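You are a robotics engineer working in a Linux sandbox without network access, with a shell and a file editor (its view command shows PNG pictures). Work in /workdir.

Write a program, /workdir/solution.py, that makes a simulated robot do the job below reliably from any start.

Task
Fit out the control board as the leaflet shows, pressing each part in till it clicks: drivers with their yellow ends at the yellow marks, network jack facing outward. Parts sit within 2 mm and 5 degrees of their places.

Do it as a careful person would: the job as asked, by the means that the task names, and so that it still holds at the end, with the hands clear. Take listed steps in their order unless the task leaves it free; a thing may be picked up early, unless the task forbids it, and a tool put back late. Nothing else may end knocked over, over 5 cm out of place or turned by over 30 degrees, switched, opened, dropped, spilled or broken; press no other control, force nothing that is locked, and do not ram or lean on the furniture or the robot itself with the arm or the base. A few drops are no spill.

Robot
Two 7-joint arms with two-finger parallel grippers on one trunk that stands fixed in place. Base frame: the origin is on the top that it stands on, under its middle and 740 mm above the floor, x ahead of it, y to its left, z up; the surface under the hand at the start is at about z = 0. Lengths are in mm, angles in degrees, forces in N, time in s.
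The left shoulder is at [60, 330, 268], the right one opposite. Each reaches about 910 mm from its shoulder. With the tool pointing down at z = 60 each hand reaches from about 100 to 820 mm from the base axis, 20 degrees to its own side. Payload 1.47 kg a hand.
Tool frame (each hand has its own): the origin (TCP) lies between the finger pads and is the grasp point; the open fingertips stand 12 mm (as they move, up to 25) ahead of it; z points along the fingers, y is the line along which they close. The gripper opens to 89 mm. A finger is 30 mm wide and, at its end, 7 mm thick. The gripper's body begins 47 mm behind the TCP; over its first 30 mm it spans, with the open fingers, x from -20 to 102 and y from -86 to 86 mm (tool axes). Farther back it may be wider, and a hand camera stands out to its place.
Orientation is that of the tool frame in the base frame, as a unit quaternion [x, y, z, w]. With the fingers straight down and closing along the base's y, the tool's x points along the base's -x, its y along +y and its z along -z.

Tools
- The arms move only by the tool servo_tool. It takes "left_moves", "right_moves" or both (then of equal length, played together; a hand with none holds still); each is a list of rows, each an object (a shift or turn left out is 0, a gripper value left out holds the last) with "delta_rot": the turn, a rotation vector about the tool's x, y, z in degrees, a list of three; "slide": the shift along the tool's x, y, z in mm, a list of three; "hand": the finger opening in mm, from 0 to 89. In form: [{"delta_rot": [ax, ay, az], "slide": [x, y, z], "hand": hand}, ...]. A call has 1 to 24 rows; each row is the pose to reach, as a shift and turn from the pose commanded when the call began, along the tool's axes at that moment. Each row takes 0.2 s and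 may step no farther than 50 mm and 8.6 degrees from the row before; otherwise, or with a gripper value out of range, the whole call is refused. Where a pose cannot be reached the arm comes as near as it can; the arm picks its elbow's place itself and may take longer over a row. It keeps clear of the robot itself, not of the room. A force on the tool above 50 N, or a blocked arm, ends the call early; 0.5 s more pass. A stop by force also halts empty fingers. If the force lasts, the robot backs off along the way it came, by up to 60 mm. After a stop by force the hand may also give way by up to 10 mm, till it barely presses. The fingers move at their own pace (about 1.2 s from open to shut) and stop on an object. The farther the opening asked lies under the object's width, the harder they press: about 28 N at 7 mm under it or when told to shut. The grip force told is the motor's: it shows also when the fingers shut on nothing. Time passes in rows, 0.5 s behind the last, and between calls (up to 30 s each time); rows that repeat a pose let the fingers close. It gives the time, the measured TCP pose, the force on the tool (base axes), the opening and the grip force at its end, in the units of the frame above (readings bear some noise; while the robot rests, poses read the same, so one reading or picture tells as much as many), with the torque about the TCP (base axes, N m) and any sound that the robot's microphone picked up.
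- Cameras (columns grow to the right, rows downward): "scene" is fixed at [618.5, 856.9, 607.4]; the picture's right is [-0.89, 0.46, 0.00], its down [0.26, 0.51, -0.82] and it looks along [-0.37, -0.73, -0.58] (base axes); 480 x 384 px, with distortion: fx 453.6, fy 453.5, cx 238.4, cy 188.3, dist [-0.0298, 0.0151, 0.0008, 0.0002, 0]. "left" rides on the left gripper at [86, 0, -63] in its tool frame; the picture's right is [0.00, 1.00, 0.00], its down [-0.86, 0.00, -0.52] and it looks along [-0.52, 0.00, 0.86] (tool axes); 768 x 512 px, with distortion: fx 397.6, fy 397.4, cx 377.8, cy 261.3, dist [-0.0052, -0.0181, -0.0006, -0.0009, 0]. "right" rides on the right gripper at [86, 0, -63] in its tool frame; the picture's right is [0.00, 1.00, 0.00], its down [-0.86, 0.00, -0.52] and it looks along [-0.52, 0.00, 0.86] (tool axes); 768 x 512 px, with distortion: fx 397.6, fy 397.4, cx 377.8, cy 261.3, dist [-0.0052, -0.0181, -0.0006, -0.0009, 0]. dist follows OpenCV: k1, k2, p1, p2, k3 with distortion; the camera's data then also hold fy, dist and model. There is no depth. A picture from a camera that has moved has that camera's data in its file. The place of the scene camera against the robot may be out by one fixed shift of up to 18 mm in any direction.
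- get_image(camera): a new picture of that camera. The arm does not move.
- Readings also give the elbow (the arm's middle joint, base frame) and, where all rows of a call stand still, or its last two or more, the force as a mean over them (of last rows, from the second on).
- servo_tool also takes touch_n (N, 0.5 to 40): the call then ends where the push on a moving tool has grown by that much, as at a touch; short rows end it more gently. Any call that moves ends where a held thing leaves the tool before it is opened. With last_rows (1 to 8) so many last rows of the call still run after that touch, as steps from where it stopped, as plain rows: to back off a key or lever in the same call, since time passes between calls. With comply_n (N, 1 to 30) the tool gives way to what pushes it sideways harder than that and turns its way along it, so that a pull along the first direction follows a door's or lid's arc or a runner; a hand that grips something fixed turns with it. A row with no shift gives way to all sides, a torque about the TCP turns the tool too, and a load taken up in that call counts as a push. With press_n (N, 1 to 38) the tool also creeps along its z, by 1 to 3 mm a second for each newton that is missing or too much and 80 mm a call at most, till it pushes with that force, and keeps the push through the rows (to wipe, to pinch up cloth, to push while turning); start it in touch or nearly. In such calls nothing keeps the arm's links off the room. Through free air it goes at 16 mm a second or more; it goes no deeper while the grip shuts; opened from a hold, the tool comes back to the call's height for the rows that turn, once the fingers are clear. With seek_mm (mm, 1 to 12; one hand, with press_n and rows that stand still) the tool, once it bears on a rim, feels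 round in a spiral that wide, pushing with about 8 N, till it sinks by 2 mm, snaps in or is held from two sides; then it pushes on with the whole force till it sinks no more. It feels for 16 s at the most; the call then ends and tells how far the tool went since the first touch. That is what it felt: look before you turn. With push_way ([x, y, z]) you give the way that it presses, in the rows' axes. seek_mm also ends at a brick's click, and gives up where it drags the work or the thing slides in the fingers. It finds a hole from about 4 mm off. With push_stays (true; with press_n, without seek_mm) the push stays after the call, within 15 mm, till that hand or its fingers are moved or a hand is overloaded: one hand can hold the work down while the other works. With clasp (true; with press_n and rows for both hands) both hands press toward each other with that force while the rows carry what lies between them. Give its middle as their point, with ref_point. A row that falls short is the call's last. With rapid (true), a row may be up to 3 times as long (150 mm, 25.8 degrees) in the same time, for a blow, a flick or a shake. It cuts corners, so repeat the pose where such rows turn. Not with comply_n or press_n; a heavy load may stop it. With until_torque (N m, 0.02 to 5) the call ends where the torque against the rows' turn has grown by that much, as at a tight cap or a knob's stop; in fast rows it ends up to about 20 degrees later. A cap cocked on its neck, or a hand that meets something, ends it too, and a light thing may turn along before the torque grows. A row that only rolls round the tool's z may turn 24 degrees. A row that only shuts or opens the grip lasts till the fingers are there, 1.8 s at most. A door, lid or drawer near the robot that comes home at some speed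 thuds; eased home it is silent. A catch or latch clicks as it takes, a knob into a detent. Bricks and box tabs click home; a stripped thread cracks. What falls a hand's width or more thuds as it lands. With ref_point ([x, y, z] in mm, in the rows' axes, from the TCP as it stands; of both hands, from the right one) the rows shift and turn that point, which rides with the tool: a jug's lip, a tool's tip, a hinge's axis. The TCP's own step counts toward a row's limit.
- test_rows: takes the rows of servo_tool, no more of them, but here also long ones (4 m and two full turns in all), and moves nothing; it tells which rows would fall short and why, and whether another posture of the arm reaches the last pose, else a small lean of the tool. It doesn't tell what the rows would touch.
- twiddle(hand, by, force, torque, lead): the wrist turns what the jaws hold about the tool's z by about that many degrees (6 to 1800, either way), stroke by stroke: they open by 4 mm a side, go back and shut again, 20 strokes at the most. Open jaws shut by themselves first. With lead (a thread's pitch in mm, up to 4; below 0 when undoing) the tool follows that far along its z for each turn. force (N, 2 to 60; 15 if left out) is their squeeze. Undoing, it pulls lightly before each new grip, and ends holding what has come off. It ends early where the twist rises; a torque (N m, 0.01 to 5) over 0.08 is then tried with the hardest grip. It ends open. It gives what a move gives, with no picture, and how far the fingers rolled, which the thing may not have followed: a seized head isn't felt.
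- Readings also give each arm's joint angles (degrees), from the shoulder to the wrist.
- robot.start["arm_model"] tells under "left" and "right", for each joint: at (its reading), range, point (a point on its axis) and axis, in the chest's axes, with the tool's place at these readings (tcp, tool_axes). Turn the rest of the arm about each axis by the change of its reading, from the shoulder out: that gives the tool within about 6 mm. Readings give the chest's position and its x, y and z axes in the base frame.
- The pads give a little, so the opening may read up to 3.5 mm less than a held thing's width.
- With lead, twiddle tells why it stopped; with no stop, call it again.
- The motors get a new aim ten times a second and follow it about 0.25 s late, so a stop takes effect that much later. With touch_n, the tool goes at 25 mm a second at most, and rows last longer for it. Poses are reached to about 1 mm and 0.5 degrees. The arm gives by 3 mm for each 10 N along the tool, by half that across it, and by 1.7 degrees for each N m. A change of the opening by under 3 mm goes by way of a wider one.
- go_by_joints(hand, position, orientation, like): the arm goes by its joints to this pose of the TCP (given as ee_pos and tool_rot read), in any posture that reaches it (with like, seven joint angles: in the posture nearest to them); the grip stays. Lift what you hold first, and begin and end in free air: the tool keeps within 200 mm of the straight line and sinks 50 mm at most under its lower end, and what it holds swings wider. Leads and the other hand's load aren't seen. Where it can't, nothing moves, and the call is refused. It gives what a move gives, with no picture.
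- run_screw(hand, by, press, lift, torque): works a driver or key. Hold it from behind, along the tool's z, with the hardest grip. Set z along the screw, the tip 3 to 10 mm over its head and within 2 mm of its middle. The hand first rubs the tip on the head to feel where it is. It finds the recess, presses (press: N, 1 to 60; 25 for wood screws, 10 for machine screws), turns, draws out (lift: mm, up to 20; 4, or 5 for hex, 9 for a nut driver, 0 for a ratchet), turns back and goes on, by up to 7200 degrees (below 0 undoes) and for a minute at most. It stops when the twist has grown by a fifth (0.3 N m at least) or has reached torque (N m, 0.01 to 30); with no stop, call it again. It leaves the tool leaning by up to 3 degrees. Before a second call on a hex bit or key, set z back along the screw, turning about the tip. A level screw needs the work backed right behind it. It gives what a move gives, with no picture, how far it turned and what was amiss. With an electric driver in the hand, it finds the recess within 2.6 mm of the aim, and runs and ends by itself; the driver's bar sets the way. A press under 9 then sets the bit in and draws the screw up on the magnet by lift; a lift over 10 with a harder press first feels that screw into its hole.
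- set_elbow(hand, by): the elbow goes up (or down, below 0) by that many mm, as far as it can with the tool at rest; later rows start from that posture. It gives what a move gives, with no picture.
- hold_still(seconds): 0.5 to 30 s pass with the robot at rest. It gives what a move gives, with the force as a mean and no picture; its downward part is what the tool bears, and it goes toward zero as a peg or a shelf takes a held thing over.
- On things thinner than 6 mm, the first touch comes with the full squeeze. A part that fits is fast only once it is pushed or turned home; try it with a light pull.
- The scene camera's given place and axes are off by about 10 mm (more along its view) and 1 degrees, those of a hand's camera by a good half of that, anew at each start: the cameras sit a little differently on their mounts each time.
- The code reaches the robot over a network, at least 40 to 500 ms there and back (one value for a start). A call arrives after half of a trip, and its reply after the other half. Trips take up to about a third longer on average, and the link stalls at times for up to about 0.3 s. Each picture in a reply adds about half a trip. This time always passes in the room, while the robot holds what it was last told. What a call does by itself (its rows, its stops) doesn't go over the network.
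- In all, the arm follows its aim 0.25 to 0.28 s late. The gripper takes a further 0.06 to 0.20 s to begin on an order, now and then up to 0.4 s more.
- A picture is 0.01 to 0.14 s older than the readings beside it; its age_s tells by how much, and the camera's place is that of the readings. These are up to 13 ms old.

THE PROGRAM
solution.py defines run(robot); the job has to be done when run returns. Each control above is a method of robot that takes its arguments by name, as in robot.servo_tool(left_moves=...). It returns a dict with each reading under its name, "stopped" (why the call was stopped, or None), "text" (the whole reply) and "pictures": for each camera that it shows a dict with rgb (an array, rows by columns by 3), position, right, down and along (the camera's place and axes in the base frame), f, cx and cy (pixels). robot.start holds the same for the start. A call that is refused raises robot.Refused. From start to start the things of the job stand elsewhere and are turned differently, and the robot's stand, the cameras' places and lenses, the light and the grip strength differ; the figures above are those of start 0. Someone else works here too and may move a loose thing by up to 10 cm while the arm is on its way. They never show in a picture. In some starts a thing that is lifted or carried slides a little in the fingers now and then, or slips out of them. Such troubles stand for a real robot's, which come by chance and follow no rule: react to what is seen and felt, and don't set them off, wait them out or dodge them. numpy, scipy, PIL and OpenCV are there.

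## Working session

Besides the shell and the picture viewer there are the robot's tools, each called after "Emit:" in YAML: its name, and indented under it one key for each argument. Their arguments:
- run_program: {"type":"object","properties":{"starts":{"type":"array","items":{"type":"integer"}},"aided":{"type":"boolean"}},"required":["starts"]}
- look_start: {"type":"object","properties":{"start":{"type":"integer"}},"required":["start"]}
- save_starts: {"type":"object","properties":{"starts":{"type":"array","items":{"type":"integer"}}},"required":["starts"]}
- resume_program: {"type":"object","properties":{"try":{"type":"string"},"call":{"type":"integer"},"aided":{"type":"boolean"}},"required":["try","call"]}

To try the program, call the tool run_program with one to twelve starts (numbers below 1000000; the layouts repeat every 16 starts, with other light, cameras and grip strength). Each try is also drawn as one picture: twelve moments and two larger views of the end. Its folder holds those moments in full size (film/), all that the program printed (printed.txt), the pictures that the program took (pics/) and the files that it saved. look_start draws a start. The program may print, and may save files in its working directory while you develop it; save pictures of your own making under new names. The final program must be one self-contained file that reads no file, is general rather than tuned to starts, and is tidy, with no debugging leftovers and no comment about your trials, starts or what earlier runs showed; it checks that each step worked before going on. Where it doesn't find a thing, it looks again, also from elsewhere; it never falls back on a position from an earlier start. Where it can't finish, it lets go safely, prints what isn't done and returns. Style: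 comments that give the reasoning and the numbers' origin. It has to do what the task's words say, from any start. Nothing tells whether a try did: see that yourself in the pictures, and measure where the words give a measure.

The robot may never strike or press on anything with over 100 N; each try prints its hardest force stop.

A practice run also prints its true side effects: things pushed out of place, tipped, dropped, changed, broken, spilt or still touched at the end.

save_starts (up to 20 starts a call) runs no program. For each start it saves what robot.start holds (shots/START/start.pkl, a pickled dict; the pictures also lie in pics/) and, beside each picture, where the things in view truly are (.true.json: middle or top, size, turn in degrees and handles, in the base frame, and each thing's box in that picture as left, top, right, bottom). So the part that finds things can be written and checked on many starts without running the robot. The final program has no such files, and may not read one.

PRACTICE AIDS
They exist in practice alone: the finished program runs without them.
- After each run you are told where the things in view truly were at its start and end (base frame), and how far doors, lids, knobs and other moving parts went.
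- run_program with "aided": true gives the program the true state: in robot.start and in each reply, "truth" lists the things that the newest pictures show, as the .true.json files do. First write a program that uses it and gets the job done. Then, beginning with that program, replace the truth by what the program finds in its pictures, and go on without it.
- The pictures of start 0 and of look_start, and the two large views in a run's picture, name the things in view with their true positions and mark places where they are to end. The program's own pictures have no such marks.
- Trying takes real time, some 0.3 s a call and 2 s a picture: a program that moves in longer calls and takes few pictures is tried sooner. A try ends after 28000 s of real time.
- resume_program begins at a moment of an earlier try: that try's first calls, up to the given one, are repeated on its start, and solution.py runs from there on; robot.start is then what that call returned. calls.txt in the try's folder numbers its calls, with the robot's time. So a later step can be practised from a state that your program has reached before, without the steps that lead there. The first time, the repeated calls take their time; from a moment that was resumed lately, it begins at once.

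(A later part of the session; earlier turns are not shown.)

```bash
cd /workdir && cat src/scene.py
```

```text
from vision import *
from motion import *

# ---------------------------------------------------------------------------------------------------------------------
# What is known of the bench
# ---------------------------------------------------------------------------------------------------------------------

# From afar, parts of one colour can't be told apart. Each family has its kinds with their telling material, the least
# area (mm2) and contrast of a patch worth a closer look, and the height of a part's middle over what it lies on.
Family = namedtuple('Family', 'kinds area contrast height')
FAMILIES = [Family({RED_DRIVER: RED, RED_FUSE: RED}, 25, 0.2, 9),
            Family({BLUE_DRIVER: BLUE, NETWORK_MODULE: NAVY, BLUE_FUSE: SKY}, 30, 0.2, 9),
            Family({TERMINAL_BLOCK: GREEN}, 85, 0.2, 11),
            Family({FUSE_COVER: SMOKE, NETWORK_MODULE: SHINY}, 280, 0.09, 15)]
# Cosines from the vertical between which a sight line is of use: flatter than 55 degrees things hide each other,
# steeper than 16 the lamps' glare washes out the colours.
FLATTEST, STEEPEST = 0.57, 0.96


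class Hint:
    """A place to look at more closely, with how well its colour fits each kind and from how far it was seen."""

    def __init__(self, middle, family, fits, distance):
        self.middle, self.family, self.fits, self.distance = middle, family, fits, distance


class Thing:
    """A part whose pose is known."""

    def __init__(self, kind, pose):
        self.kind, self.shape, self.pose, self.seated, self.held = kind, kind.shape, pose, False, False

    @property
    def middle(self):
        return self.pose(self.shape.middle)

    @property
    def floor(self):
        return self.pose(self.shape.corners)[:, 2].min()


def in_view(points, camera, solids):
    """Which points a hand camera shows well, inside the middle 85 % or so of its picture."""
    x, y, z = camera.inv()(points).T
    steepness = unit(camera.p - points)[:, 2]
    good = (np.abs(x) < 0.85 * z) & (np.abs(y) < 0.55 * z) & (steepness > FLATTEST + 0.05) & (steepness < STEEPEST)
    if len(solids):
        good[good] = ~hidden(points[good], camera.p, solids)
    return good


def alike(a, b, within):
    return a.family is b.family and apart(a.middle, b.middle) < within


def shrunk(mask, size):
    return cv2.erode(mask.view(np.uint8), np.ones((size, size))) > 0


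class Scene:
    """The fixtures' poses, the parts found, the hints still open or dismissed, and the places not yet seen."""

    def __init__(self):
        self.board = self.sheet = self.rack = None
        self.things, self.hints, self.dismissed, self.unseen = [], [], [], np.zeros((0, 3))

    def loose(self):
        return [thing for thing in self.things if not thing.seated and not thing.held]

    def fitted(self):
        return [thing for thing in self.things if thing.seated]

    def furniture(self):
        """(solids, material) of the bench, which comes first, the wall and the leaflet."""
        if self.board is None:
            return [(block(-2000, 2000, -2000, 2000, -100, 0), TABLE)]
        bench = Pose(self.board.p * [1, 1, 0], self.board.R)
        items = [(placed(BENCH, bench), TABLE), (placed(WALL, bench), UNKNOWN)]
        if self.sheet:
            items += [(placed(SHEET.solids, self.sheet), PAPER), (placed(EASEL, self.sheet * LEANING.inv()), UNKNOWN)]
        return items

    def shapes(self, without):
        """(shape, pose, part or None) of what is on the bench, but for the given parts and fixtures."""
        fixtures = ((BOARD, self.board), (PARTS_RACK, self.rack))
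        return ([(shape, pose, None) for shape, pose in fixtures if pose and shape not in without]
                + [(thing.shape, thing.pose, thing) for thing in self.things if thing not in without])

    def contents(self, without=()):
        """The solids that a camera sees, with the material of each and the part that it belongs to."""
        items = [(np.reshape(solids, (-1, 16)), material, None) for solids, material in self.furniture()]
        items += [(placed(shape.solids, pose), shape.material, thing) for shape, pose, thing in self.shapes(without)]
        return (np.vstack([solids for solids, _, _ in items]),
                np.concatenate([np.broadcast_to(material, len(solids)) for solids, material, _ in items]),
                [thing for solids, _, thing in items for _ in solids])

    def look(self, photo, without=()):
        return Look(photo, *self.contents(without))

    def obstacles(self, without=(), fine=False):
        """The solids to keep clear of, the bench first: a box for each thing, or all its pieces if `fine`."""
        solids = [solids for solids, _ in self.furniture()] + [TRUNK]
        if self.sheet is None:  # it may stand anywhere ahead, and is 265 mm high
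            solids.append(block(230, 2000, -2000, 2000, 0, 275))
        solids += [placed(shape.solids if fine else shape.bulk, pose)
                   for shape, pose, thing in self.shapes(without) if not (thing and thing.held)]
        for x, y, z in (hint.middle for hint in self.hints):  # 40 mm across hold the largest part
            solids.append(block(x - 12, x + 12, y - 12, y + 12, 0, z + 12, 8))
        return np.vstack(solids)

    def on_board(self, point, margin=0):
        return (np.abs(self.board.inv()(point)[:2]) < BOARD.hi[1, :2] + margin).all()

    def over_pcb(self, point):
        return (np.abs(self.board.inv()(point)[:2]) < BOARD.hi[0, :2] - 3).all()

    def on_bench(self, points):
        """Short of the bench's rim and the wall, and not behind the robot, where others keep their things."""
        return (np.abs(self.board.inv()(points)[..., :2]) < (540, 340)).all(-1) & (points[..., 0] > -50)

    def pinned(self, thing):
        """Whether some of the part is caught under the PCB, so that it can't be lifted where it is."""
        lifted = placed(thing.shape.solids, thing.pose.moved(3 * UP))
        return clearance(lifted[None], placed(BOARD.solids[0], self.board))[0] < 0

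    def entry(self, thing, seat):
        """How far over its seat a part begins to meet what is there."""
        lifts = np.arange(0, 30, 0.5)
        bulks = shifted(placed(thing.shape.bulk, seat), np.outer(lifts, UP))
        return lifts[np.argmax(clearance(bulks, self.obstacles([thing], fine=True), 1.0) > 0)]

    def cells(self, radius):
        """Points over the bench round the board, about a part's size apart."""
        steps = np.arange(-radius, radius + 1, 30)
        points = self.board([(x, y, 12) for x in steps for y in steps])
        return points[self.on_bench(points) & (apart(points, self.board.p) < radius)]

    # The fixtures and the cameras

    def place_board(self, looks, pose):
        """The board near a pose; the slack is that of a camera not yet calibrated."""
        pose = search_turns(BOARD, looks, pose.R[None], pose, (5, 5, 5, 0.5, 0.5, 1))
        return Match(BOARD, looks, pose, (10, 10, 10, 2, 2, 2), (6, 4, 3, 2, 1.5))

    @staticmethod
    def is_board(match):
        """Half of its edges are found, and half of its 24000 mm2 are in view."""
        return match.support > 0.5 and match.area > 12000

    def find_board(self, photo):
        """Tries the board every way round on the photo's greenest places, most of which are the leaflet's figures."""
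        looks, matches = [self.look(photo, [BOARD])], []
        green = cv2.blur(np.float32(photo.fits(PCB) - photo.fits(UNKNOWN) > 0.5), (61, 61))
        R = yaws(np.arange(0, 360, 0.5))
        scatter = np.random.default_rng(0).normal(size=(len(R), 3)) * [25, 25, 0]
        while len(matches) < 12 and green.max() > 0.1 and not any(match.support > 0.7 for match in matches):
            y, x = np.unravel_index(green.argmax(), green.shape)
            green[max(y - 60, 0):y + 60, max(x - 60, 0):x + 60] = 0  # the board is some 170 by 100 pixels
            p = photo.on_level([x, y], PCB_TOP) + BOARD.middle + scatter
            pose = search(BOARD, looks, R, p, (20, 20, 3, 0, 0, 8))
            matches += [self.place_board(looks, pose * way) for way in (Pose(), HALF_TURN)]
        match = max(matches, key=lambda match: match.support, default=None)
        log('board', match, [round(match.support, 2) for match in matches])
        if match and self.is_board(match) and match.support > 0.65:  # a figure yields up to half of the edges too
            self.board = Pose([*match.pose.p[:2], PCB_TOP], laid(BOARD, match.pose.R)[0])

    def find_fixture(self, shape, photos, standing, angles):
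        """Tries a large plain thing all over the bench, turned from the board by a range of angles."""
        looks, chance = [self.look(photo, [shape]) for photo in photos], np.random.default_rng(0)
        R = yaws(chance.uniform(*angles, 2500)) @ self.board.R @ standing.R
        p = self.board(chance.uniform((-400, -250, 0), (400, 380, 0), (len(R), 3)))
        p[:, 2] = standing(shape.middle)[2]
        pose = search(shape, looks, R, p, (20, 20, 0, 0, 0, 8))
        ways = yaws([0, 90 if shape is PARTS_RACK else 0])  # the rack is nearly square
        pose = search_turns(shape, looks, pose.R @ ways, pose, (4, 4, 0, 0, 0, 2))
        match = Match(shape, looks, pose, (5, 5, 0.1, 0.05, 0.05, 3), (6, 4, 3, 2))
        log('fixture', match)
        return match.pose if match.score > 0.4 * match.area > 1500 else None

    def find_fixtures(self, photos):
        self.sheet = None  # or its easel would hide it
        self.sheet = self.find_fixture(SHEET, photos, LEANING, (-35, 35))
        self.rack = self.find_fixture(PARTS_RACK, photos, Pose(), (0, 90))

    def calibrate(self, arms, shots):
        """Finds how both cameras sit and where the board is, so that all (arm, photo) agree on the board.

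        Returns for each arm how many of its photos showed the board.
        """
        sightings = []
        for arm, photo in shots:
            match = self.place_board([self.look(photo, [BOARD])], self.board)
            if self.is_board(match):
                # Neighbouring edges err together, so the fit's spread is doubled; the readings' noise comes on top.
                spread = 4 * np.linalg.inv(match.information) + np.diag(np.square([0.15, 0.15, 0.2, 0.04, 0.04, 0.04]))
                sightings.append((arm, photo.told, photo.pose.inv() * match.pose, np.linalg.inv(spread)))
        # The mounts are off by some 8 mm and 1 degree; the board lies level at its known height.
        sigma = np.array([8, 8, 8, 1, 1, 1] * 2 + [50, 50, 0.01, 0.001, 0.001, 10])
        for robust in (False, False, True, True, True):
            H, g = np.diag(sigma ** -2), np.zeros(18)
            g[:12] = -np.concatenate([arm.mount.since(Pose()) for arm in arms]) / sigma[:12] ** 2
            for arm, told, in_camera, weight in sightings:
                k, camera = 6 * arms.index(arm), told * arm.mount
                seen = camera * in_camera
                miss, J = seen.since(self.board), np.c_[np.zeros((6, 12)), -np.eye(6)]
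                J[:3, k:k + 3] = J[3:, k + 3:k + 6] = camera.R
                J[:3, k + 3:k + 6] = np.radians(np.cross(camera.R.T, seen.p - camera.p).T)
                weight = weight / (1 + robust * (miss @ weight @ miss) / 20)
                H, g = H + J.T @ weight @ J, g - J.T @ weight @ miss
            step = np.linalg.solve(H, g)
            for k, arm in enumerate(arms):
                arm.mount = arm.mount * Pose().moved(step[6 * k:6 * k + 6])
            self.board = self.board.moved(step[12:])
        for arm, photo in shots:
            photo.pose = photo.told * arm.mount
        log('calibrated', len(sightings), len(shots), self.board, [arm.mount.since(Pose()) for arm in arms])
        return [sum(arm is who for who, *_ in sightings) for arm in arms]

    # The loose parts

    def spot_hints(self, look):
        """Patches that fit a part's colour much better than what is known to be there."""
        photo, found = look.photo, []
        plain = ~look.covered_by(self.things) & (look.material != UNKNOWN) & (look.material != PAPER)
        coloured = shrunk(plain, 7) & photo.stands_out()
        for family in FAMILIES:
            fits = {kind: photo.fits(material) for kind, material in family.kinds.items()}
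            # Grey parts hardly stand out, and show only against the bare bench.
            where = shrunk(look.material == TABLE, 9) if FUSE_COVER in fits else coloured
            new = (np.max(list(fits.values()), 0) > look.fit + 0.45) & where
            new = cv2.morphologyEx(new.view(np.uint8), cv2.MORPH_OPEN, np.ones((2, 2)))
            count, labels = cv2.connectedComponents(cv2.dilate(new, np.ones((5, 5))))
            ys, xs = np.nonzero(new)
            for y, x in ((ys[patch], xs[patch]) for patch in (labels[ys, xs] == k for k in range(1, count))):
                depth, ray = np.median(look.depth[y, x]), photo.rays([x.mean(), y.mean()])[0]
                area = len(y) * (depth / photo.lens[0]) ** 2  # up to a few parts side by side
                if family.area < area < 3500 and -ray[2] > FLATTEST and photo.contrast(y, x) > family.contrast:
                    middle = photo.pose.p + ray * (depth + family.height / ray[2])
                    if self.on_bench(middle):
                        means = {kind: fit[y, x].mean() for kind, fit in fits.items()}
                        found.append(Hint(middle, family, means, depth))
        return found

    def unexplained(self, hints):
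        lying = [thing for thing in self.things if not thing.held]
        return [hint for hint in hints
                if not any(apart(hint.middle, thing.middle) < 0.8 * thing.shape.radius for thing in lying)
                and not any(alike(hint, old, 12) for old in self.dismissed)]

    def dismiss(self, hint):
        self.dismissed.append(hint)
        self.hints = self.unexplained(self.hints)

    def cross_off(self, photo):
        self.unseen = self.unseen[~in_view(self.unseen, photo.pose, np.vstack([self.contents()[0], photo.robot]))]

    def lose(self, thing):
        """Its pose is no longer known; what is left is a hint to look there, even at what was dismissed nearby."""
        self.things = [other for other in self.things if other is not thing]
        family = next(family for family in FAMILIES if thing.kind in family.kinds)
        spot = thing.middle * [1, 1, 0] + UP * (family.height + PCB_TOP * self.on_board(thing.middle))
        self.hints.append(Hint(spot, family, {kind: float(kind is thing.kind) for kind in family.kinds}, np.inf))
        self.dismissed = [hint for hint in self.dismissed if apart(hint.middle, spot) > 60]

    def update(self, photo):
        """Forgets the parts and hints that a photo shows to be gone, and notes its new hints, which it returns."""
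        look = self.look(photo)
        for thing in self.loose():
            pixels = look.covered_by([thing])
            discoloured = look.shows(thing.middle) and pixels.sum() > 60 and look.fit[pixels].mean() < 0.25
            if discoloured and not self.confirm(thing, photo):
                log('gone', thing.kind.name, thing.middle, look.fit[pixels].mean())
                self.things.remove(thing)
                return self.update(photo)
        self.cross_off(photo)
        found = self.unexplained(self.spot_hints(look))

        def outdated(hint):
            """A view as near as the hint's own, or a close one, shows the place bare or gives a new hint for it."""
            sight = photo.pose.p - hint.middle
            if np.linalg.norm(sight) > max(hint.distance, 260) or not look.shows(hint.middle):
                return False
            x, y = photo.project(hint.middle).astype(int)
            bare = look.fit[y - 8:y + 9, x - 8:x + 9].mean() > 0.5 and FLATTEST < unit(sight)[2] < STEEPEST
            return bare or any(alike(hint, new, 22) for new in found)

        self.hints = [hint for hint in self.hints if not outdated(hint)]
        self.hints += [new for new in found if not any(alike(new, old, 22) for old in self.hints)]
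        return found

    def identify(self, photos, spot, kinds):
        """Notes the part at a spot, if one of the kinds matches well and shows in each of the photos."""
        looks = [self.look(photo) for photo in photos]
        matches = {kind: locate(kind.shape, looks, spot) for kind in kinds}
        kind = max(kinds, key=lambda kind: matches[kind].score * (1 + matches[kind].support))
        match = matches[kind]
        log('identify', spot, kind.name, match)
        each = [rate(kind.shape, [look], match.pose.R[None], match.pose(kind.shape.middle)[None]) for look in looks]
        in_each = all(score[0] >= 0.1 * area[0] and area[0] >= 25 for score, area in each)
        if match.score < 0.4 * match.area or match.support < 0.4 or not in_each:
            return False
        self.things.append(Thing(kind, right_way_round(kind, looks, match.pose)))
        self.hints = self.unexplained(self.hints)
        return True

    def confirm(self, thing, photo):
        """Whether a photo shows the thing in its place: within the task's 2 mm if fitted, and closer for a grasp."""
        match = Match(thing.shape, [self.look(photo, [thing])], thing.pose, (1.5, 1.5, 1.5, 3, 3, 3))
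        moved = photo.project(match.pose(thing.shape.corners)) - photo.project(thing.pose(thing.shape.corners))
        off = np.linalg.norm(moved, axis=1).mean() * np.linalg.norm(thing.middle - photo.pose.p) / photo.lens[0]
        log('confirm', thing.kind.name, match.pose.since(thing.pose), 'off %.2f score %.0f area %.0f support %.2f' % (off, match.score, match.area, match.support))
        # The cover takes on the colour of what is behind it, so good edges will do for it.
        coloured = match.score > 0.25 * match.area or (thing.kind is FUSE_COVER and match.support > 0.7)
        return off < (2.0 if thing.seated else 1.3) and match.area > 30 and match.support > 0.4 and coloured
```

```bash
cd /workdir && cat src/motion.py
```

```text
from g import *

# ---------------------------------------------------------------------------------------------------------------------
# The arms. The robot does not keep clear of the room, nor one hand of the other, so all moves are checked here.
# ---------------------------------------------------------------------------------------------------------------------

BACK = Pose([0, 0, -55])  # from a grasp to where the hand waits, its fingers well clear of the part
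LIFT = 45 * UP  # takes a part from the bench over the fitted ones, whose tops are at 42 mm
LOW = block(-2000, 2000, -2000, 2000, 0, 24)  # free moves stay above what may lie unseen on the bench


class Trouble(Exception):
    """A step did not work out."""


class NoWay(Trouble):
    """No way was found for a move; the arm is still in free air."""


def facing(heading, pitch=0.0):
    """Tool axes with the fingers down, leaning toward the heading by the pitch."""
    return turn([0, 0, heading]) @ turn([0, -pitch, 0]) @ np.diag([-1.0, 1.0, -1.0])


def tip(opening):
    """How far the fingertips are ahead of the TCP: they swing on 55 mm links, from 25 mm (at 16 mm open) to 12."""
    return np.sqrt(55 ** 2 - (opening / 2 - 8) ** 2) - 29.8


FINGERS, PALM, IN_SIGHT = np.s_[:6], np.s_[6:], np.s_[:-2]  # of a hand's solids; the last two are its own camera


@cache
def hand_solids(opening, shut=None, margin=0.0):
    """A hand in the tool frame; with `shut`, all the room that the fingers sweep in closing to that width.

    The fingers are 30 mm wide and thicken from the tip in three stages; then come their links, the body, its plug
    and the camera on its bracket, as the data sheet and photos of the other hand give them.
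    """
    inner, outer, front = (shut or opening) / 2, opening / 2, tip(max(shut or opening, 16))
    half = 15 + margin
    fingers = [block(-half, half, side * inner, side * (outer + thick + margin), front - far, front - near)
               for side in (-1, 1) for near, far, thick in ((0, 5, 8), (5, 14, 10.5), (14, 38, 13))]
    links = [rod((0, side * (outer + 12), front - 40), (0, side * (outer + 32), front - 68), 14) for side in (-1, 1)]
    return np.array(fingers + links + [block(-22, 22, -38, 38, -165, -62, 16), block(-55, -33, -20, 20, -125, -80, 3),
                                       block(72, 108, -19, 19, -105, -62, 3), rod((35, 0, -122), (85, 0, -92), 10)])


class Chain:
    """An arm's joints and links, from the robot's own model of it. Postures q come in stacks."""

    def __init__(self, model, chest):
        self.at = np.radians(model['at'])
        # 5 degrees short of the stops, and with elbow and wrist bent: straight ones have no defined way to move.
        self.limits = np.radians(model['range']).T + np.radians([[5], [-5]])
        self.limits[0, [3, 5]] = np.radians([38, 14])
        self.points, self.axes = np.array(model['point']) + chest, unit(model['axis'])
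        tool_axes = Rotation.from_matrix(np.array(model['tool_axes']).T).as_matrix()
        self.tool = Pose(np.array(model['tcp']) + chest, tool_axes)
        self.crosses = np.array([np.cross(np.eye(3), axis) for axis in self.axes])
        # The column that it stands on, then (joint before it, solid) for shoulder, upper arm, elbow, forearm, wrist
        # and flange. The radii enclose the housings.
        P, A, z = self.points, self.axes, self.tool.R[:, 2]
        x, y = P[0, :2]
        self.column = np.array([rod((x, y, 0), P[0], 52), block(x - 45, x + 45, y - 45, y + 45, -20, -8, 22)])
        self.links = [(1, rod(P[1] - 70 * A[1], P[1] + 70 * A[1], 60)), (2, rod(P[1], P[2], 58)),
                      (3, rod(P[3] - 50 * A[3], P[3] + 50 * A[3], 58)), (3, rod(P[3], P[4], 70)),
                      (5, rod(P[5] - 45 * A[5], P[5] + 45 * A[5], 50)), (5, rod(P[6] - 30 * z, P[6] - 105 * z, 48))]

    def frames(self, q):
        """(R, p) by which what follows each joint has moved from the model's posture; last, the tool's pose."""
        R, p, out = np.tile(np.eye(3), (len(q), 1, 1)), np.zeros((len(q), 3)), []
        for angle, K, point in zip((q - self.at).T, self.crosses, self.points):
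            on_axis = R @ point + p
            R = R @ (np.eye(3) + np.sin(angle)[:, None, None] * K + (1 - np.cos(angle))[:, None, None] * (K @ K))
            p = on_axis - R @ point
            out.append((R, p))
        return out + [(R @ self.tool.R, R @ self.tool.p + p)]

    def poses(self, q):
        return [Pose(p, R) for R, p in zip(*self.frames(np.atleast_2d(q))[-1])]

    def solve(self, poses, seed=None):
        """Postures for tool poses by damped least squares, NaN where there is none. The third joint keeps its seed."""
        goal_p, goal_R = np.array([pose.p for pose in poses]), np.array([pose.R for pose in poses])
        if seed is None:  # elbow up, hand down, turned toward where the wrist will be, 215 mm behind the TCP
            wrist = goal_p - 215 * goal_R[:, :, 2] - self.points[0]
            q = np.tile([0, 0, 0, 1.7, 0, 1.4, 0], (len(poses), 1))
            q[:, 0] = np.arctan2(wrist[:, 1], wrist[:, 0]) * self.axes[0, 2]
        else:
            q = np.array(np.broadcast_to(seed, (len(poses), 7)))
        todo = np.arange(len(q))
        for _ in range(30):  # 300 mm, about a link's length, weigh as much as a radian
            frames = self.frames(q[todo])
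            R, p = frames[-1]
            turns = Rotation.from_matrix(goal_R[todo] @ R.transpose(0, 2, 1)).as_rotvec()
            miss = np.c_[(goal_p[todo] - p) / 300, turns]
            axes = np.stack([F @ axis for (F, _), axis in zip(frames, self.axes)], 1)
            points = np.stack([F @ point + t for (F, t), point in zip(frames, self.points)], 1)
            J = np.concatenate([np.cross(axes, p[:, None] - points) / 300, axes], 2)
            J[:, 2] = 0
            step = np.linalg.solve(J @ J.transpose(0, 2, 1) + 1e-3 * np.eye(7), J @ miss[:, :, None])[..., 0]
            new = q[todo] + step / np.maximum(1, np.abs(step[:, :6]).max(1, keepdims=True) / 0.5)
            new[:, :6] = np.clip(new[:, :6], *self.limits[:, :6])
            q[todo] = new
            todo = todo[np.abs(miss).max(1) > 1e-3]
            if not len(todo):
                break
        if seed is None:
            q[:, 6] = (q[:, 6] + np.pi) % (2 * np.pi) - np.pi
        q[todo] = np.nan
        q[np.abs(q[:, 6]) > self.limits[1, 6]] = np.nan
        return q

    def solids(self, q, hand):
        frames = self.frames(np.atleast_2d(q))
        links = [carried(solid, *frames[k]) for k, solid in self.links]
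        return np.concatenate(links + [carried(hand, *frames[-1])], 1)


class Arm:
    """One arm: its readings, the pose last commanded (aim), its load and how it holds that (grasp)."""

    def __init__(self, robot, side, scene, parking):
        self.robot, self.side, self.scene, self.parking = robot, side, scene, np.radians(parking)
        self.chain = Chain(robot.start['arm_model'][side], np.array(robot.start['chest position']))
        self.other = self.load = self.grasp = self.table = None
        self.clicked = False
        self.read(robot.start)
        self.aim = self.pose
        self.camera, self.mount = self.pose.inv() * View(robot.start['pictures'][side]).told, Pose()

    def read(self, reply):
        place, rotation, joints, self.force, opening = (np.array(reply[f'{self.side}_{name}'], float) for name in (
            'ee_pos', 'tool_rot', 'joint angles', 'ft_force', 'grip_width'))
        self.pose, self.q = Pose(place, Rotation.from_quat(rotation).as_matrix()), np.radians(joints)
        self.opening, self.stopped = float(opening), reply.get('stopped')
        self.clicked = self.clicked or any(sound in reply['text'] for sound in ('snap', 'click'))
        if self.load:
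            self.load.pose = self.pose * self.grasp.pose.inv()

    def hand(self):
        """The hand's solids with its load."""
        solids = hand_solids(round(self.opening))
        return np.vstack([solids, placed(self.load.shape.bulk, self.grasp.pose.inv())]) if self.load else solids

    def body(self, q=None, hand=None):
        q, hand = self.q if q is None else q, self.hand() if hand is None else hand
        return np.vstack([self.chain.column, self.chain.solids(q, hand)[0]])

    def surroundings(self, without=()):
        """What is in the way once the other arm is parked."""
        return np.vstack([self.scene.obstacles(without), self.other.body(self.other.parking, hand_solids(60))])

    def room_for(self, q, obstacles, hand=None):
        """Each posture's gap to the obstacles, and that of wrist and hand to the arm's own column and upper arm."""
        q = np.atleast_2d(q)
        gaps, solved = np.full(len(q), -np.inf), np.isfinite(q[:, 0])
        if solved.any():
            solids = self.chain.solids(q[solved], self.hand() if hand is None else hand)
            own = np.concatenate([solids[:, :2], np.tile(self.chain.column, (len(solids), 1, 1))], 1)
            gaps[solved] = np.minimum(clearance(solids, obstacles), clearance(solids[:, 4:], own))
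        return gaps

    # Moves of the tool

    def send(self, poses, opening=None, **options):
        """Plays the poses as rows, 24 to a call; False if something stopped the hand."""
        for first in range(0, len(poses), 24):
            batch, rows = poses[first:first + 24], []
            for pose in batch:
                step = self.aim.inv() * pose
                rows.append({'slide': step.p.tolist(), 'delta_rot': step.since(Pose())[3:].tolist()})
                if opening is not None:
                    rows[-1]['hand'] = float(np.clip(opening, 0, 89))
            self.read(self.robot.servo_tool(**{f'{self.side}_moves': rows}, **options))
            self.aim = self.pose if self.stopped else batch[-1]
            if self.stopped:
                return False
        return True

    def slide(self, goal, step=30.0, **options):
        """Straight to the goal, in rows within the limits of 50 mm and 8.6 degrees; False if something stopped it."""
        change = goal.since(self.aim)
        length = np.linalg.norm(change[:3])
        n = int(max(1, np.ceil(length / step), np.ceil(np.linalg.norm(change[3:]) / 8)))
        shares = np.arange(1, n + 1) / n
        if 'touch_n' in options and length > 4:  # a stop takes 0.25 s to act, so the last 3 mm go at 1 mm a row
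            shares = np.r_[shares * (1 - 3 / length), 1 - np.array([2, 1, 0]) / length]
        return self.send([self.aim.moved(change * share) for share in shares], **options)

    def check(self, goal):
        if self.stopped or np.linalg.norm(self.pose.p - goal.p) > 5:
            self.aim = self.pose
            raise Trouble(f"the {self.side} hand did not arrive: {self.stopped or 'it fell short'}")

    def line(self, goal, **options):
        """Straight to the goal, which it has to reach. Poses are met to 1 mm; a hand 2.5 mm off is sent the rest."""
        for _ in range(3):
            if not self.slide(goal, **options) or np.linalg.norm(self.pose.p - goal.p) < 2.5:
                break
            self.aim = self.pose
        self.check(goal)

    def settle(self, goal, within, **options):
        """The same, then closer by the readings. Part of each miss is scatter, so only two thirds are made up."""
        self.line(goal, **options)
        for _ in range(5):
            miss = self.pose.since(goal)
            if np.linalg.norm(miss[:3]) < within and np.linalg.norm(miss[3:]) < 0.4:
                break
            self.aim = self.aim.moved(0.65 * miss)
            self.send([goal, goal], **options)
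            self.check(goal)

    def seek(self, force):
        """Presses straight down, feeling for the socket; returns how far the hand sank."""
        before = self.pose.p[2]
        if self.send([self.aim] * 3, press_n=force, seek_mm=4, push_way=(-self.aim.R[2]).tolist()):
            # The aim has crept down too, and lies deeper by the arm's give of 0.3 mm a newton.
            self.aim = self.aim.moved(UP * (self.pose.p[2] - self.aim.p[2] - 0.3 * self.force[2]))
        return before - self.pose.p[2]

    def wipe(self, way, force):
        """Presses along the fingers, allowing 8 rows for the force to build up, and goes on pressing along a way."""
        self.send([self.aim.moved(way * max(row, 0) / 16) for row in range(-7, 17)], press_n=force)
        self.aim = self.pose

    def grip(self, opening):
        self.send([self.aim] * 2, opening)

    def let_go(self, opening):
        """Opens only as far as there is room, and backs off."""
        if self.load:
            self.load.held, self.load = self.other.load is self.load, None
        self.grip(opening)
        self.line(self.aim * BACK)

    def pinches(self, grasp):
        """Whether the opening fits the grasp; the pads give by up to 3.5 mm."""
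        return max(grasp.width - 4, 0.5) < self.opening < grasp.width + 2

    def check_load(self):
        if not self.pinches(self.grasp):
            raise Trouble(f'the {self.load.kind.name} slipped out')

    # Moves by the joints: these keep the elbow where the model has it, as rows do not.

    def between(self, a, b):
        """Postures from one to the other, in steps of 12 mm and 5 degrees of the tool at most."""
        poses = self.chain.poses(np.linspace(a, b, 9))
        steps = np.array([after.since(before) for before, after in zip(poses, poses[1:])])
        n = 8 * max(np.linalg.norm(steps[:, :3], axis=1).max() / 12, np.linalg.norm(steps[:, 3:], axis=1).max() / 5)
        return np.linspace(a, b, int(n) + 2)

    def detours(self, goal):
        """Postures to go by: drawn up, in, back or aside from either end, and folded high over the bench."""
        nodes = []
        for q in (self.q, goal):
            pose = self.chain.poses(q)[0]
            inward = unit((self.chain.points[0] - pose.p) * [1, 1, 0])
            shifts = [inward * back + UP * up for up, back in ((40, 0), (120, 0), (240, 0), (120, 100), (240, 150))]
            shifts += [-70 * pose.R[:, 2], -150 * pose.R[:, 2]]
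            nodes += list(self.chain.solve([pose.moved(shift) for shift in shifts], q))
            nodes += [q + np.eye(7)[0] * np.radians(angle) for angle in (-20, 20)]
        for base, roll in product((self.q[0], goal[0], (self.q[0] + goal[0]) / 2), (self.q[6], goal[6])):
            for shoulder, elbow in ((-30, 115), (-10, 80), (-45, 95)):
                nodes.append(np.r_[base, np.radians([shoulder, 0, elbow, 0, 180 - elbow - shoulder]), roll])
        return np.array(nodes)

    def route(self, goal):
        """The corners of a way that keeps 8 mm clear of everything, or nearly as clear as its ends are."""
        if np.isnan(goal).any():
            raise NoWay(f'the {self.side} arm does not reach there')
        obstacles = np.vstack([self.scene.obstacles(), self.other.body(), LOW])
        need = np.clip(self.room_for([self.q, goal], obstacles).min() - 1.0, 0.0, 8.0)

        def free(a, b):  # out of a tighter place, it will do that the room only grows
            room = self.room_for(self.between(a, b), obstacles)
            return room[-1] > need and (room > np.minimum(need, np.maximum.accumulate(room) - 0.5)).all()

        if free(self.q, goal):
            return [goal]
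        nodes = self.detours(goal)
        nodes = np.vstack([self.q, goal, nodes[self.room_for(nodes, obstacles) > need]])
        # The wrist's joints sweep less room, and each corner costs a little. Only the best way's legs are checked.
        cost = np.linalg.norm((nodes[:, None] - nodes) * [1, 1, 1, 1, 0.5, 0.5, 0.3], axis=2) + 0.2
        checked = set()
        while True:
            total, before = dijkstra(cost, indices=0, return_predecessors=True)
            if np.isinf(total[1]):
                raise NoWay(f'the {self.side} arm finds no clear way')
            way = [1]
            while way[0]:
                way.insert(0, before[way[0]])
            for leg in zip(way, way[1:]):
                if leg not in checked and not free(*nodes[list(leg)]):
                    cost[leg] = cost[leg[::-1]] = np.inf
                    break
                checked.add(leg)
            else:
                return list(nodes[way[1:]])

    def swing(self, q):
        """One leg. The robot keeps within 200 mm of the straight line, so a leg that bulges by 130 is halved."""
        halfway = (self.q + q) / 2
        middle, pose = self.chain.poses([halfway, q])
        chord = self.pose.p - pose.p
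        if np.linalg.norm(np.cross(middle.p - pose.p, chord)) > 130 * np.linalg.norm(chord) + 1:
            self.swing(halfway)
            return self.swing(q)
        try:
            self.read(self.robot.go_by_joints(hand=self.side, position=pose.p.tolist(), like=np.degrees(q).tolist(),
                                              orientation=Rotation.from_matrix(pose.R).as_quat().tolist()))
            self.aim = pose
        except self.robot.Refused:  # a long leg is halved; a short one is played as rows, which leave the elbow alone
            log('refused', pose, np.degrees(q - self.q).round())
            if np.abs(q - self.q).max() > 1.0:
                self.swing(halfway)
                return self.swing(q)
            if abs(q[2] - self.q[2]) > np.radians(10):
                raise NoWay(f'the robot finds no way for the {self.side} arm') from None
            self.send(self.chain.poses(self.between(self.q, q)[1:]))
        self.check(pose)

    def travel(self, goal):
        for corner in self.route(goal):
            self.swing(corner)

    def parked(self):
        return np.abs(self.q - self.parking).max() < 0.3

    def park(self):
        if not self.parked():
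            self.travel(self.parking)

    def go(self, goal):
        """Travels with the other arm parked; if this one bars the other's way, it parks first."""
        try:
            self.other.park()
        except NoWay:
            self.park()
            self.other.park()
        self.travel(goal)
```

```bash
cd /workdir && cat src/vision.py
```

```text
from edges import *

# ---------------------------------------------------------------------------------------------------------------------
# Colours, and the search for a shape's pose
# ---------------------------------------------------------------------------------------------------------------------

# Light and colour cast vary, so colours are taken relative to the bench top's. A tint is (red - green, blue - green)
# over the sum of the three; brightness is the log of the brightest. Glare and blur draw a tint toward grey, so each
# material covers a line from grey to its purest tint. The figures are sampled from photos of the things themselves:
# purest tint, least share of it, fit of paler tints, spread about the line, darkest, brightest.
GREY = np.array([0.07, -0.03])
PALETTE = {UNKNOWN: ((0.07, -0.04), 0.0, 1.0, 0.025, -3.0, 1.5),
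           TABLE: ((-0.008, 0.004), 0.78, 0.0, 0.010, -2.2, 0.6),
           PCB: ((-0.28, -0.23), 0.3, 0.85, 0.025, -2.0, 0.9),
           PLATE: ((0.102, -0.103), 0.3, 0.8, 0.022, -1.5, 0.9),
           BLACK: ((0.00, -0.10), 0.0, 1.0, 0.045, -3.0, -0.9),
           RACK: ((0.055, -0.022), 0.0, 1.0, 0.013, -2.0, -0.2),
           SHINY: ((0.07, -0.05), 0.0, 1.0, 0.035, -0.9, 1.5),
           MIRROR: ((-0.02, 0.11), 0.0, 1.0, 0.035, -1.5, -0.3),
           PAPER: ((0.03, -0.13), 0.0, 1.0, 0.035, -1.4, 0.9),
           SMOKE: ((0.022, -0.012), 0.25, 0.7, 0.011, -0.9, 0.5),
           YELLOW: ((0.21, -0.27), 0.4, 0.4, 0.045, -0.7, 0.9),
           GREEN: ((-0.32, -0.32), 0.4, 0.3, 0.028, -1.8, 0.6),
           NAVY: ((-0.05, 0.27), 0.2, 0.5, 0.020, -1.5, 0.1),
           BLUE: ((-0.12, 0.33), 0.35, 0.4, 0.035, -1.3, 0.1),
           SKY: ((-0.19, 0.14), 0.5, 0.4, 0.060, -1.6, 0.7),
           RED: ((0.65, -0.03), 0.25, 0.4, 0.035, -1.4, 0.7)}
TINTS, LIGHTS = np.linspace(-0.5, 0.75, 256), np.linspace(-3, 1.5, 46)
USUAL_TABLE = np.array([115, 140, 165])  # the bench top's blue grey, until a photo shows enough of it


@cache
def fitness():
    """Tables of how well (0 to 1) each tint and each brightness fits each material."""
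    tints = np.stack(np.meshgrid(TINTS, TINTS, indexing='ij'), -1).reshape(-1, 2) - GREY
    by_tint, by_light = [], []
    for material in MATERIALS:
        purest, least, glare, spread, darkest, brightest = PALETTE[material]
        way = purest - GREY
        share = tints @ way / (way @ way)
        offs = (np.linalg.norm(tints - np.clip(share, lowest, 1)[:, None] * way, axis=1) for lowest in (least, 0))
        pure, pale = (1 / (1 + (off / spread) ** 4) for off in offs)
        by_tint.append(np.maximum(pure, glare * pale))
        by_light.append(0.25 + 0.75 / (1 + ((LIGHTS - np.clip(LIGHTS, darkest, brightest)) / 0.25) ** 2))
    return np.float32(by_tint), np.float32(by_light)


def as_seen(material, upward):
    """Polished metal mirrors the bench, but the ceiling where its normal points up."""
    return np.where((material == MIRROR) & (upward > 0.6), SHINY, material)


def rung(values, ladder):
    return np.clip((values - ladder[0]) / (ladder[1] - ladder[0]) + 0.5, 0, len(ladder) - 1).astype(np.int32)


def table_colour(rgb, otherwise):
    """The bench top's colour in a picture; it is the only large blue grey surface about."""
    pixels = rgb[::4, ::4].reshape(-1, 3) + 1.0
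    red, green, blue = pixels.T
    bluish = (blue > 1.17 * red) & (blue < 1.7 * red) & (green > 1.05 * red) & (blue > 0.98 * green)
    pixels = pixels[bluish & (blue < 250) & (green > 50)]
    if len(pixels) < 0.08 * len(red):
        return otherwise
    return np.median(pixels / pixels[:, 1:2], axis=0) * np.median(pixels[:, 1])


@cache
def ray_grid(lens, width, height):
    """A ray for each two by two pixels."""
    return np.float32(undistort(lens, np.stack(np.meshgrid(np.arange(0.5, width, 2), np.arange(0.5, height, 2)), -1)))


class Photo(View):
    """A view with its colours worked out. `robot` holds the robot's solids as they stood."""

    def __init__(self, picture, mount, table, robot):
        super().__init__(picture, mount)
        self.table, self.robot = np.float32(table), robot

    @property
    def tones(self):
        return self.rgb.astype(np.float32)

    @cached_property
    def colours(self):
        """Each pixel's places in the tables of fitness. The 0.03 keeps the grain from tinting black."""
        red, green, blue = cv2.split(cv2.GaussianBlur(self.tones, (0, 0), 0.7) / self.table + 0.03)
        total = red + green + blue
        tint = rung((red - green) / total, TINTS) * len(TINTS) + rung((blue - green) / total, TINTS)
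        light = rung(np.log(np.maximum(np.maximum(red, green), blue)), LIGHTS)
        return tint.astype(np.uint16), light.astype(np.uint8)

    def fits(self, material, where=np.s_[:, :]):
        (by_tint, by_light), (tint, light) = fitness(), self.colours
        return by_tint[material, tint[where]] * by_light[material, light[where]]

    def stands_out(self):
        """Pixels whose tint differs from that of their surroundings, as a sheen or a shadow on the bench does not."""
        around = cv2.medianBlur(np.ascontiguousarray(self.rgb[4::8, 4::8]), 17)
        around = cv2.resize(around, self.rgb.shape[1::-1]) / self.table + 0.03
        here = cv2.GaussianBlur(self.tones, (0, 0), 1.0) / self.table + 0.03
        return np.abs(here / here.sum(2, keepdims=True) - around / around.sum(2, keepdims=True)).sum(2) > 0.07

    def contrast(self, y, x):
        """How sharply the colour changes at the rim of a patch of pixels."""
        lo, hi = np.maximum([y.min() - 8, x.min() - 8], 0), (y.max() + 9, x.max() + 9)
        tones = np.log(self.rgb[lo[0]:hi[0], lo[1]:hi[1]] + np.float32(15))
        patch = np.zeros(tones.shape[:2], np.uint8)
        patch[y - lo[0], x - lo[1]] = 1
        rim = cv2.morphologyEx(patch, cv2.MORPH_GRADIENT, np.ones((3, 3))) > 0
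        step = cv2.morphologyEx(cv2.GaussianBlur(tones, (0, 0), 1.0), cv2.MORPH_GRADIENT, np.ones((5, 5)))
        return np.median(np.linalg.norm(step[rim], axis=1))

    @cached_property
    def lines(self):
        """The way that lines run at each pixel, as cosine and sine of twice their angle; zero where there are none."""
        tones = cv2.GaussianBlur(np.sqrt(self.tones), (0, 0), 0.7)
        gx, gy = (cv2.Sobel(tones, -1, *order, scale=1 / 8) for order in ((1, 0), (0, 1)))
        xx, yy, xy = (cv2.transform(a * b, np.ones((1, 3))) for a, b in ((gx, gx), (gy, gy), (gx, gy)))
        lines = np.dstack([yy - xx, -2 * xy]) / (xx + yy + 0.02)[..., None]
        return cv2.GaussianBlur(lines, (0, 0), 0.8).astype(np.float16)


class Look:
    """A photo with what is known to be in it: each pixel's solid, material and depth, and how well its colour fits."""

    def __init__(self, photo, solids, materials, owners):
        self.photo, self.solids = photo, np.vstack([solids, photo.robot])
        height, width = photo.rgb.shape[:2]
        rays = ray_grid(photo.lens, width, height) @ np.float32(photo.pose.R.T)
        depth, which, face = cast(self.solids, photo.pose.p, rays)
        unknown = len(photo.robot) + 1  # the robot's solids, and last the void
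        material = np.r_[materials, [UNKNOWN] * unknown][which]
        material = as_seen(material, np.abs(self.solids[which, 5 + 3 * face])).astype(np.uint8)
        self.which, self.material, self.depth = (a.reshape(height // 2, width // 2).repeat(2, 0).repeat(2, 1)
                                                 for a in (which.astype(np.int16), material, np.float32(depth)))
        self.owners, self.fit = owners + [None] * unknown, photo.fits(self.material)

    def covered_by(self, things):
        return np.array([owner in things for owner in self.owners])[self.which]

    def shows(self, point):
        """Whether a part at that point (10 mm round it, 25 mm deep) would be in plain view."""
        points = point + 10 * np.array([[0, 0, 0], [1, 0, 0], [-1, 0, 0], [0, 1, 0], [0, -1, 0]])
        pixels = self.photo.project(points)
        if not self.photo.inside(pixels, 10).all():
            return False
        x, y = pixels.astype(int).T
        return (self.depth[y, x] > np.linalg.norm(points - self.photo.pose.p, axis=1) - 25).all()


@cache
def sight_lines(shape):
    """200 evenly spread directions, and for each the samples of skin and edges that the shape itself doesn't hide."""
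    k = np.arange(200) + 0.5
    z, angle = 1 - k / 100, k * np.pi * (1 + 5 ** 0.5)
    directions = np.c_[np.sqrt(1 - z * z) * np.cos(angle), np.sqrt(1 - z * z) * np.sin(angle), z]
    points, open_to = np.vstack([shape.skin[0], shape.edges[0]]), []
    for eye in shape.middle + directions * 10 * shape.radius:
        far = np.linalg.norm(points - eye, axis=1)
        open_to.append(cast(shape.solids[shape.material != UNKNOWN], eye, unit(points - eye))[0] > far - 0.3)
    return directions, np.array(open_to)


def rate(shape, looks, R, p):
    """The score and the area in view, both in mm2, of the shape with each of the axes R and middles p.

    The score counts the area whose colour the shape explains better than what lies behind it, and the edges that
    run along lines of the photo.
    """
    directions, open_to = sight_lines(shape)
    (patches, normals, material), (middles, halves) = shape.skin, shape.edges
    # Many poses at once get an even share of the samples: 80000 in all, but 150 each at least.
    share = min(1.0, max(80000 / len(R), 150) / open_to.shape[1])
    chosen = np.flatnonzero(np.arange(open_to.shape[1]) * 0.618034 % 1 < share)
    points = np.float32(np.vstack([patches, middles]) - shape.middle)
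    score, seen = np.zeros(len(R)), np.zeros(len(R))
    for look in looks:
        photo = look.photo
        eye = np.einsum('nij,ni->nj', R, photo.pose.p - p)
        n, k = np.nonzero(open_to[(eye @ directions.T).argmax(1)][:, chosen])
        world = (points[chosen] @ np.float32(R).transpose(0, 2, 1))[n, k] + p[n]
        k, pixels = chosen[k], photo.project(world)
        x, y = np.clip(pixels + 0.5, 0, photo.last).astype(int).T
        sight = eye[n] - points[k]
        far = np.sqrt(np.einsum('ij,ij->i', sight, sight))
        shows = photo.inside(pixels) & (look.depth[y, x] > far - 2)

        i = np.flatnonzero(shows & (k < len(patches)))
        area = np.maximum(np.einsum('ij,ij->i', sight[i], normals[k[i]]), 0) / far[i]
        fit = photo.fits(as_seen(material[k[i]], (R[:, 2] @ unit(normals).T)[n[i], k[i]]), (y[i], x[i]))
        score += np.bincount(n[i], area * (fit - look.fit[y[i], x[i]]), len(R))
        seen += np.bincount(n[i], area, len(R))

        # An edge counts as a strip a third of a step wide; the 0.3 makes an edge with no line under it a loss.
        i = np.flatnonzero(shows & (k >= len(patches)))
        half = np.einsum('nij,nj->ni', R[n[i]], halves[k[i] - len(patches)])
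        dx, dy = (photo.project(world[i] + half) - pixels[i]).T
        lines, length = photo.lines[y[i], x[i]], np.hypot(dx, dy) + 1e-6
        along = (lines[:, 0] * (dx * dx - dy * dy) + lines[:, 1] * 2 * dx * dy) / length ** 2
        score += np.bincount(n[i], shape.step / 3 * 2 * length * far[i] / photo.lens[0] * (along - 0.3), len(R))
    return score / share, seen / share


def search(shape, looks, R, p, spread):
    """The best pose near the given ones: ever fewer of the best are shaken, by ever less than the spread."""
    chance, spread = np.random.default_rng(0), np.array(spread, float)
    score = rate(shape, looks, R, p)[0]
    for keep in (300, 120, 60, 30, 16, 8, 4):
        best = np.argsort(-score)[:keep]
        R, p, shakes = R[best], p[best], max(6, 150 // len(best))
        change = chance.normal(size=(len(best), shakes, 2, 3)) * spread.reshape(2, 3)
        change[:, 0] = 0
        R = (turn(change[:, :, 1].reshape(-1, 3)).reshape(len(best), shakes, 3, 3) @ R[:, None]).reshape(-1, 3, 3)
        p = (p[:, None] + change[:, :, 0]).reshape(-1, 3)
        score = rate(shape, looks, R, p)[0]
        best = score.reshape(-1, shakes).argmax(1) + shakes * np.arange(len(best))
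        R, p, score, spread = R[best], p[best], score[best], spread * 0.75
    k = score.argmax()
    return Pose(p[k], R[k]) * Pose(-shape.middle)


def search_turns(shape, looks, R, pose, spread):
    """The same, from one place with several axes."""
    return search(shape, looks, R, np.tile(pose(shape.middle), (len(R), 1)), spread)


@cache
def rests(shape):
    """The ways to lie on a flat surface, as (axes, height of the middle): the hull's faces under the centre of mass."""
    volume = shape.solids[:, 12:15].prod(1)
    centre = volume @ shape.solids[:, :3] / volume.sum()
    planes = np.unique(ConvexHull(shape.corners).equations.round(4), axis=0)
    ways = []
    for normal, offset in zip(planes[:, :3], planes[:, 3]):
        foot = centre - (centre @ normal + offset) * normal
        if (planes[:, :3] @ foot + planes[:, 3]).max() < 0.02:
            ways.append((Rotation.align_vectors([-UP], [normal])[0].as_matrix(), -(shape.middle @ normal + offset)))
    return ways


def laid(shape, R):
    """The way of lying that is nearest to these axes."""
    lying, height = max(rests(shape), key=lambda way: way[0][2] @ R[2])
    return Rotation.align_vectors([UP], [R @ lying[2]])[0].as_matrix() @ R, height


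class Match:
    """A pose after the fit of its edges, with the share of them that was found (support), its score and its area."""

    def __init__(self, shape, looks, pose, slack, reaches=(3, 2, 1.5)):
        self.pose, self.support, self.information = fit_edges(shape, pose, looks, slack, reaches)
        self.score, self.area = (a[0] for a in rate(shape, looks, self.pose.R[None], self.pose(shape.middle)[None]))


# Slack in x, y, z and in the turns about them: for a part flat on the bench, flat on something else, or leaning.
FLAT, LEVEL, FREE = (3, 3, 0.15, 0.05, 0.05, 8), (3, 3, 3, 1.5, 1.5, 8), (3, 3, 3, 8, 8, 8)
QUARTER_TURNS = Rotation.create_group('O').as_matrix()


def locate(shape, looks, spot):
    """The best match near a spot. Boxy parts look much alike after quarter turns, so all 24 are compared."""
    chance = np.random.default_rng(1)
    R = np.array([yaw @ lying for lying, _ in rests(shape) for yaw in yaws(range(0, 360, 6))])
    pose = search(shape, looks, R, spot + chance.normal(size=(len(R), 3)), (2.5, 2.5, 2.5, 0, 0, 9))
    middle = pose(shape.middle)
    R, heights = map(np.array, zip(*(laid(shape, R) for R in pose.R @ QUARTER_TURNS)))
    on_bench = middle[2] < laid(shape, pose.R)[1] + 4  # the lowest thing to lie on, the plate, is 7 mm high
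    p = np.tile(middle, (len(R), 1))
    if on_bench:
        p[:, 2] = heights
    pose = search(shape, looks, R, p, (1.5, 1.5, 0 if on_bench else 1.5, 0, 0, 4))
    lying = Match(shape, looks, pose, FLAT if on_bench else LEVEL)
    if lying.support > 0.72 and lying.score > 0.7 * lying.area > 0:
        return lying
    # It may lean on something. A free fit always does a little better, so it has to win clearly.
    R = Rotation.random(1200, chance).as_matrix()
    pose = search(shape, looks, R, middle + chance.normal(size=(len(R), 3)), (2, 2, 2, 10, 10, 10))
    leaning = Match(shape, looks, search_turns(shape, looks, pose.R @ QUARTER_TURNS, pose, (1, 1, 1, 4, 4, 4)), FREE)
    rise = leaning.pose(shape.middle)[2] - lying.pose(shape.middle)[2]
    differs = np.linalg.norm(leaning.pose.since(lying.pose)[3:]) > 5 or abs(rise) > 2
    better = leaning.score > 1.08 * lying.score and leaning.support > lying.support + 0.1
    return leaning if differs and better else lying


def unevenness(shape, looks, pose):
    """The area in mm2 whose brightness is out of line with the rest of its face (fully so at half as much again)."""
    total, solids = 0.0, placed(shape.solids, pose)
    for look in looks:
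        photo, corners = look.photo, look.photo.project(pose(shape.corners))
        lo, hi = np.clip([corners.min(0), corners.max(0)], 0, photo.last).astype(int)
        x, y = np.mgrid[lo[0]:hi[0] + 1, lo[1]:hi[1] + 1].reshape(2, -1)
        depth, which, face = cast(solids, photo.pose.p, photo.rays(np.c_[x, y]))
        label = np.where((which >= 0) & (depth < look.depth[y, x] + 2), shape.material[which] * 3 + face, -1)
        light = LIGHTS[photo.colours[1][y, x]]
        for region in (label == k for k in np.unique(label[label >= 0])):
            odd = np.minimum(np.abs(light[region] - np.median(light[region])) / 0.4, 1)
            total += odd @ (depth[region] / photo.lens[0]) ** 2
    return total


def right_way_round(kind, looks, pose):
    """Of a pose and its twin the one that explains the part's holes, which otherwise are blots on plain faces."""
    if not kind.twin:
        return pose
    options = [Match(kind.shape, looks, option, np.array(LEVEL) / 10) for option in (pose, pose * kind.twin)]
    return max(options, key=lambda match: match.score - 2 * unevenness(kind.inner, looks, match.pose)).pose
#DEV
Match.__repr__=lambda self:'%s score %.0f area %.0f support %.2f' % (self.pose, self.score, self.area, self.support)
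```

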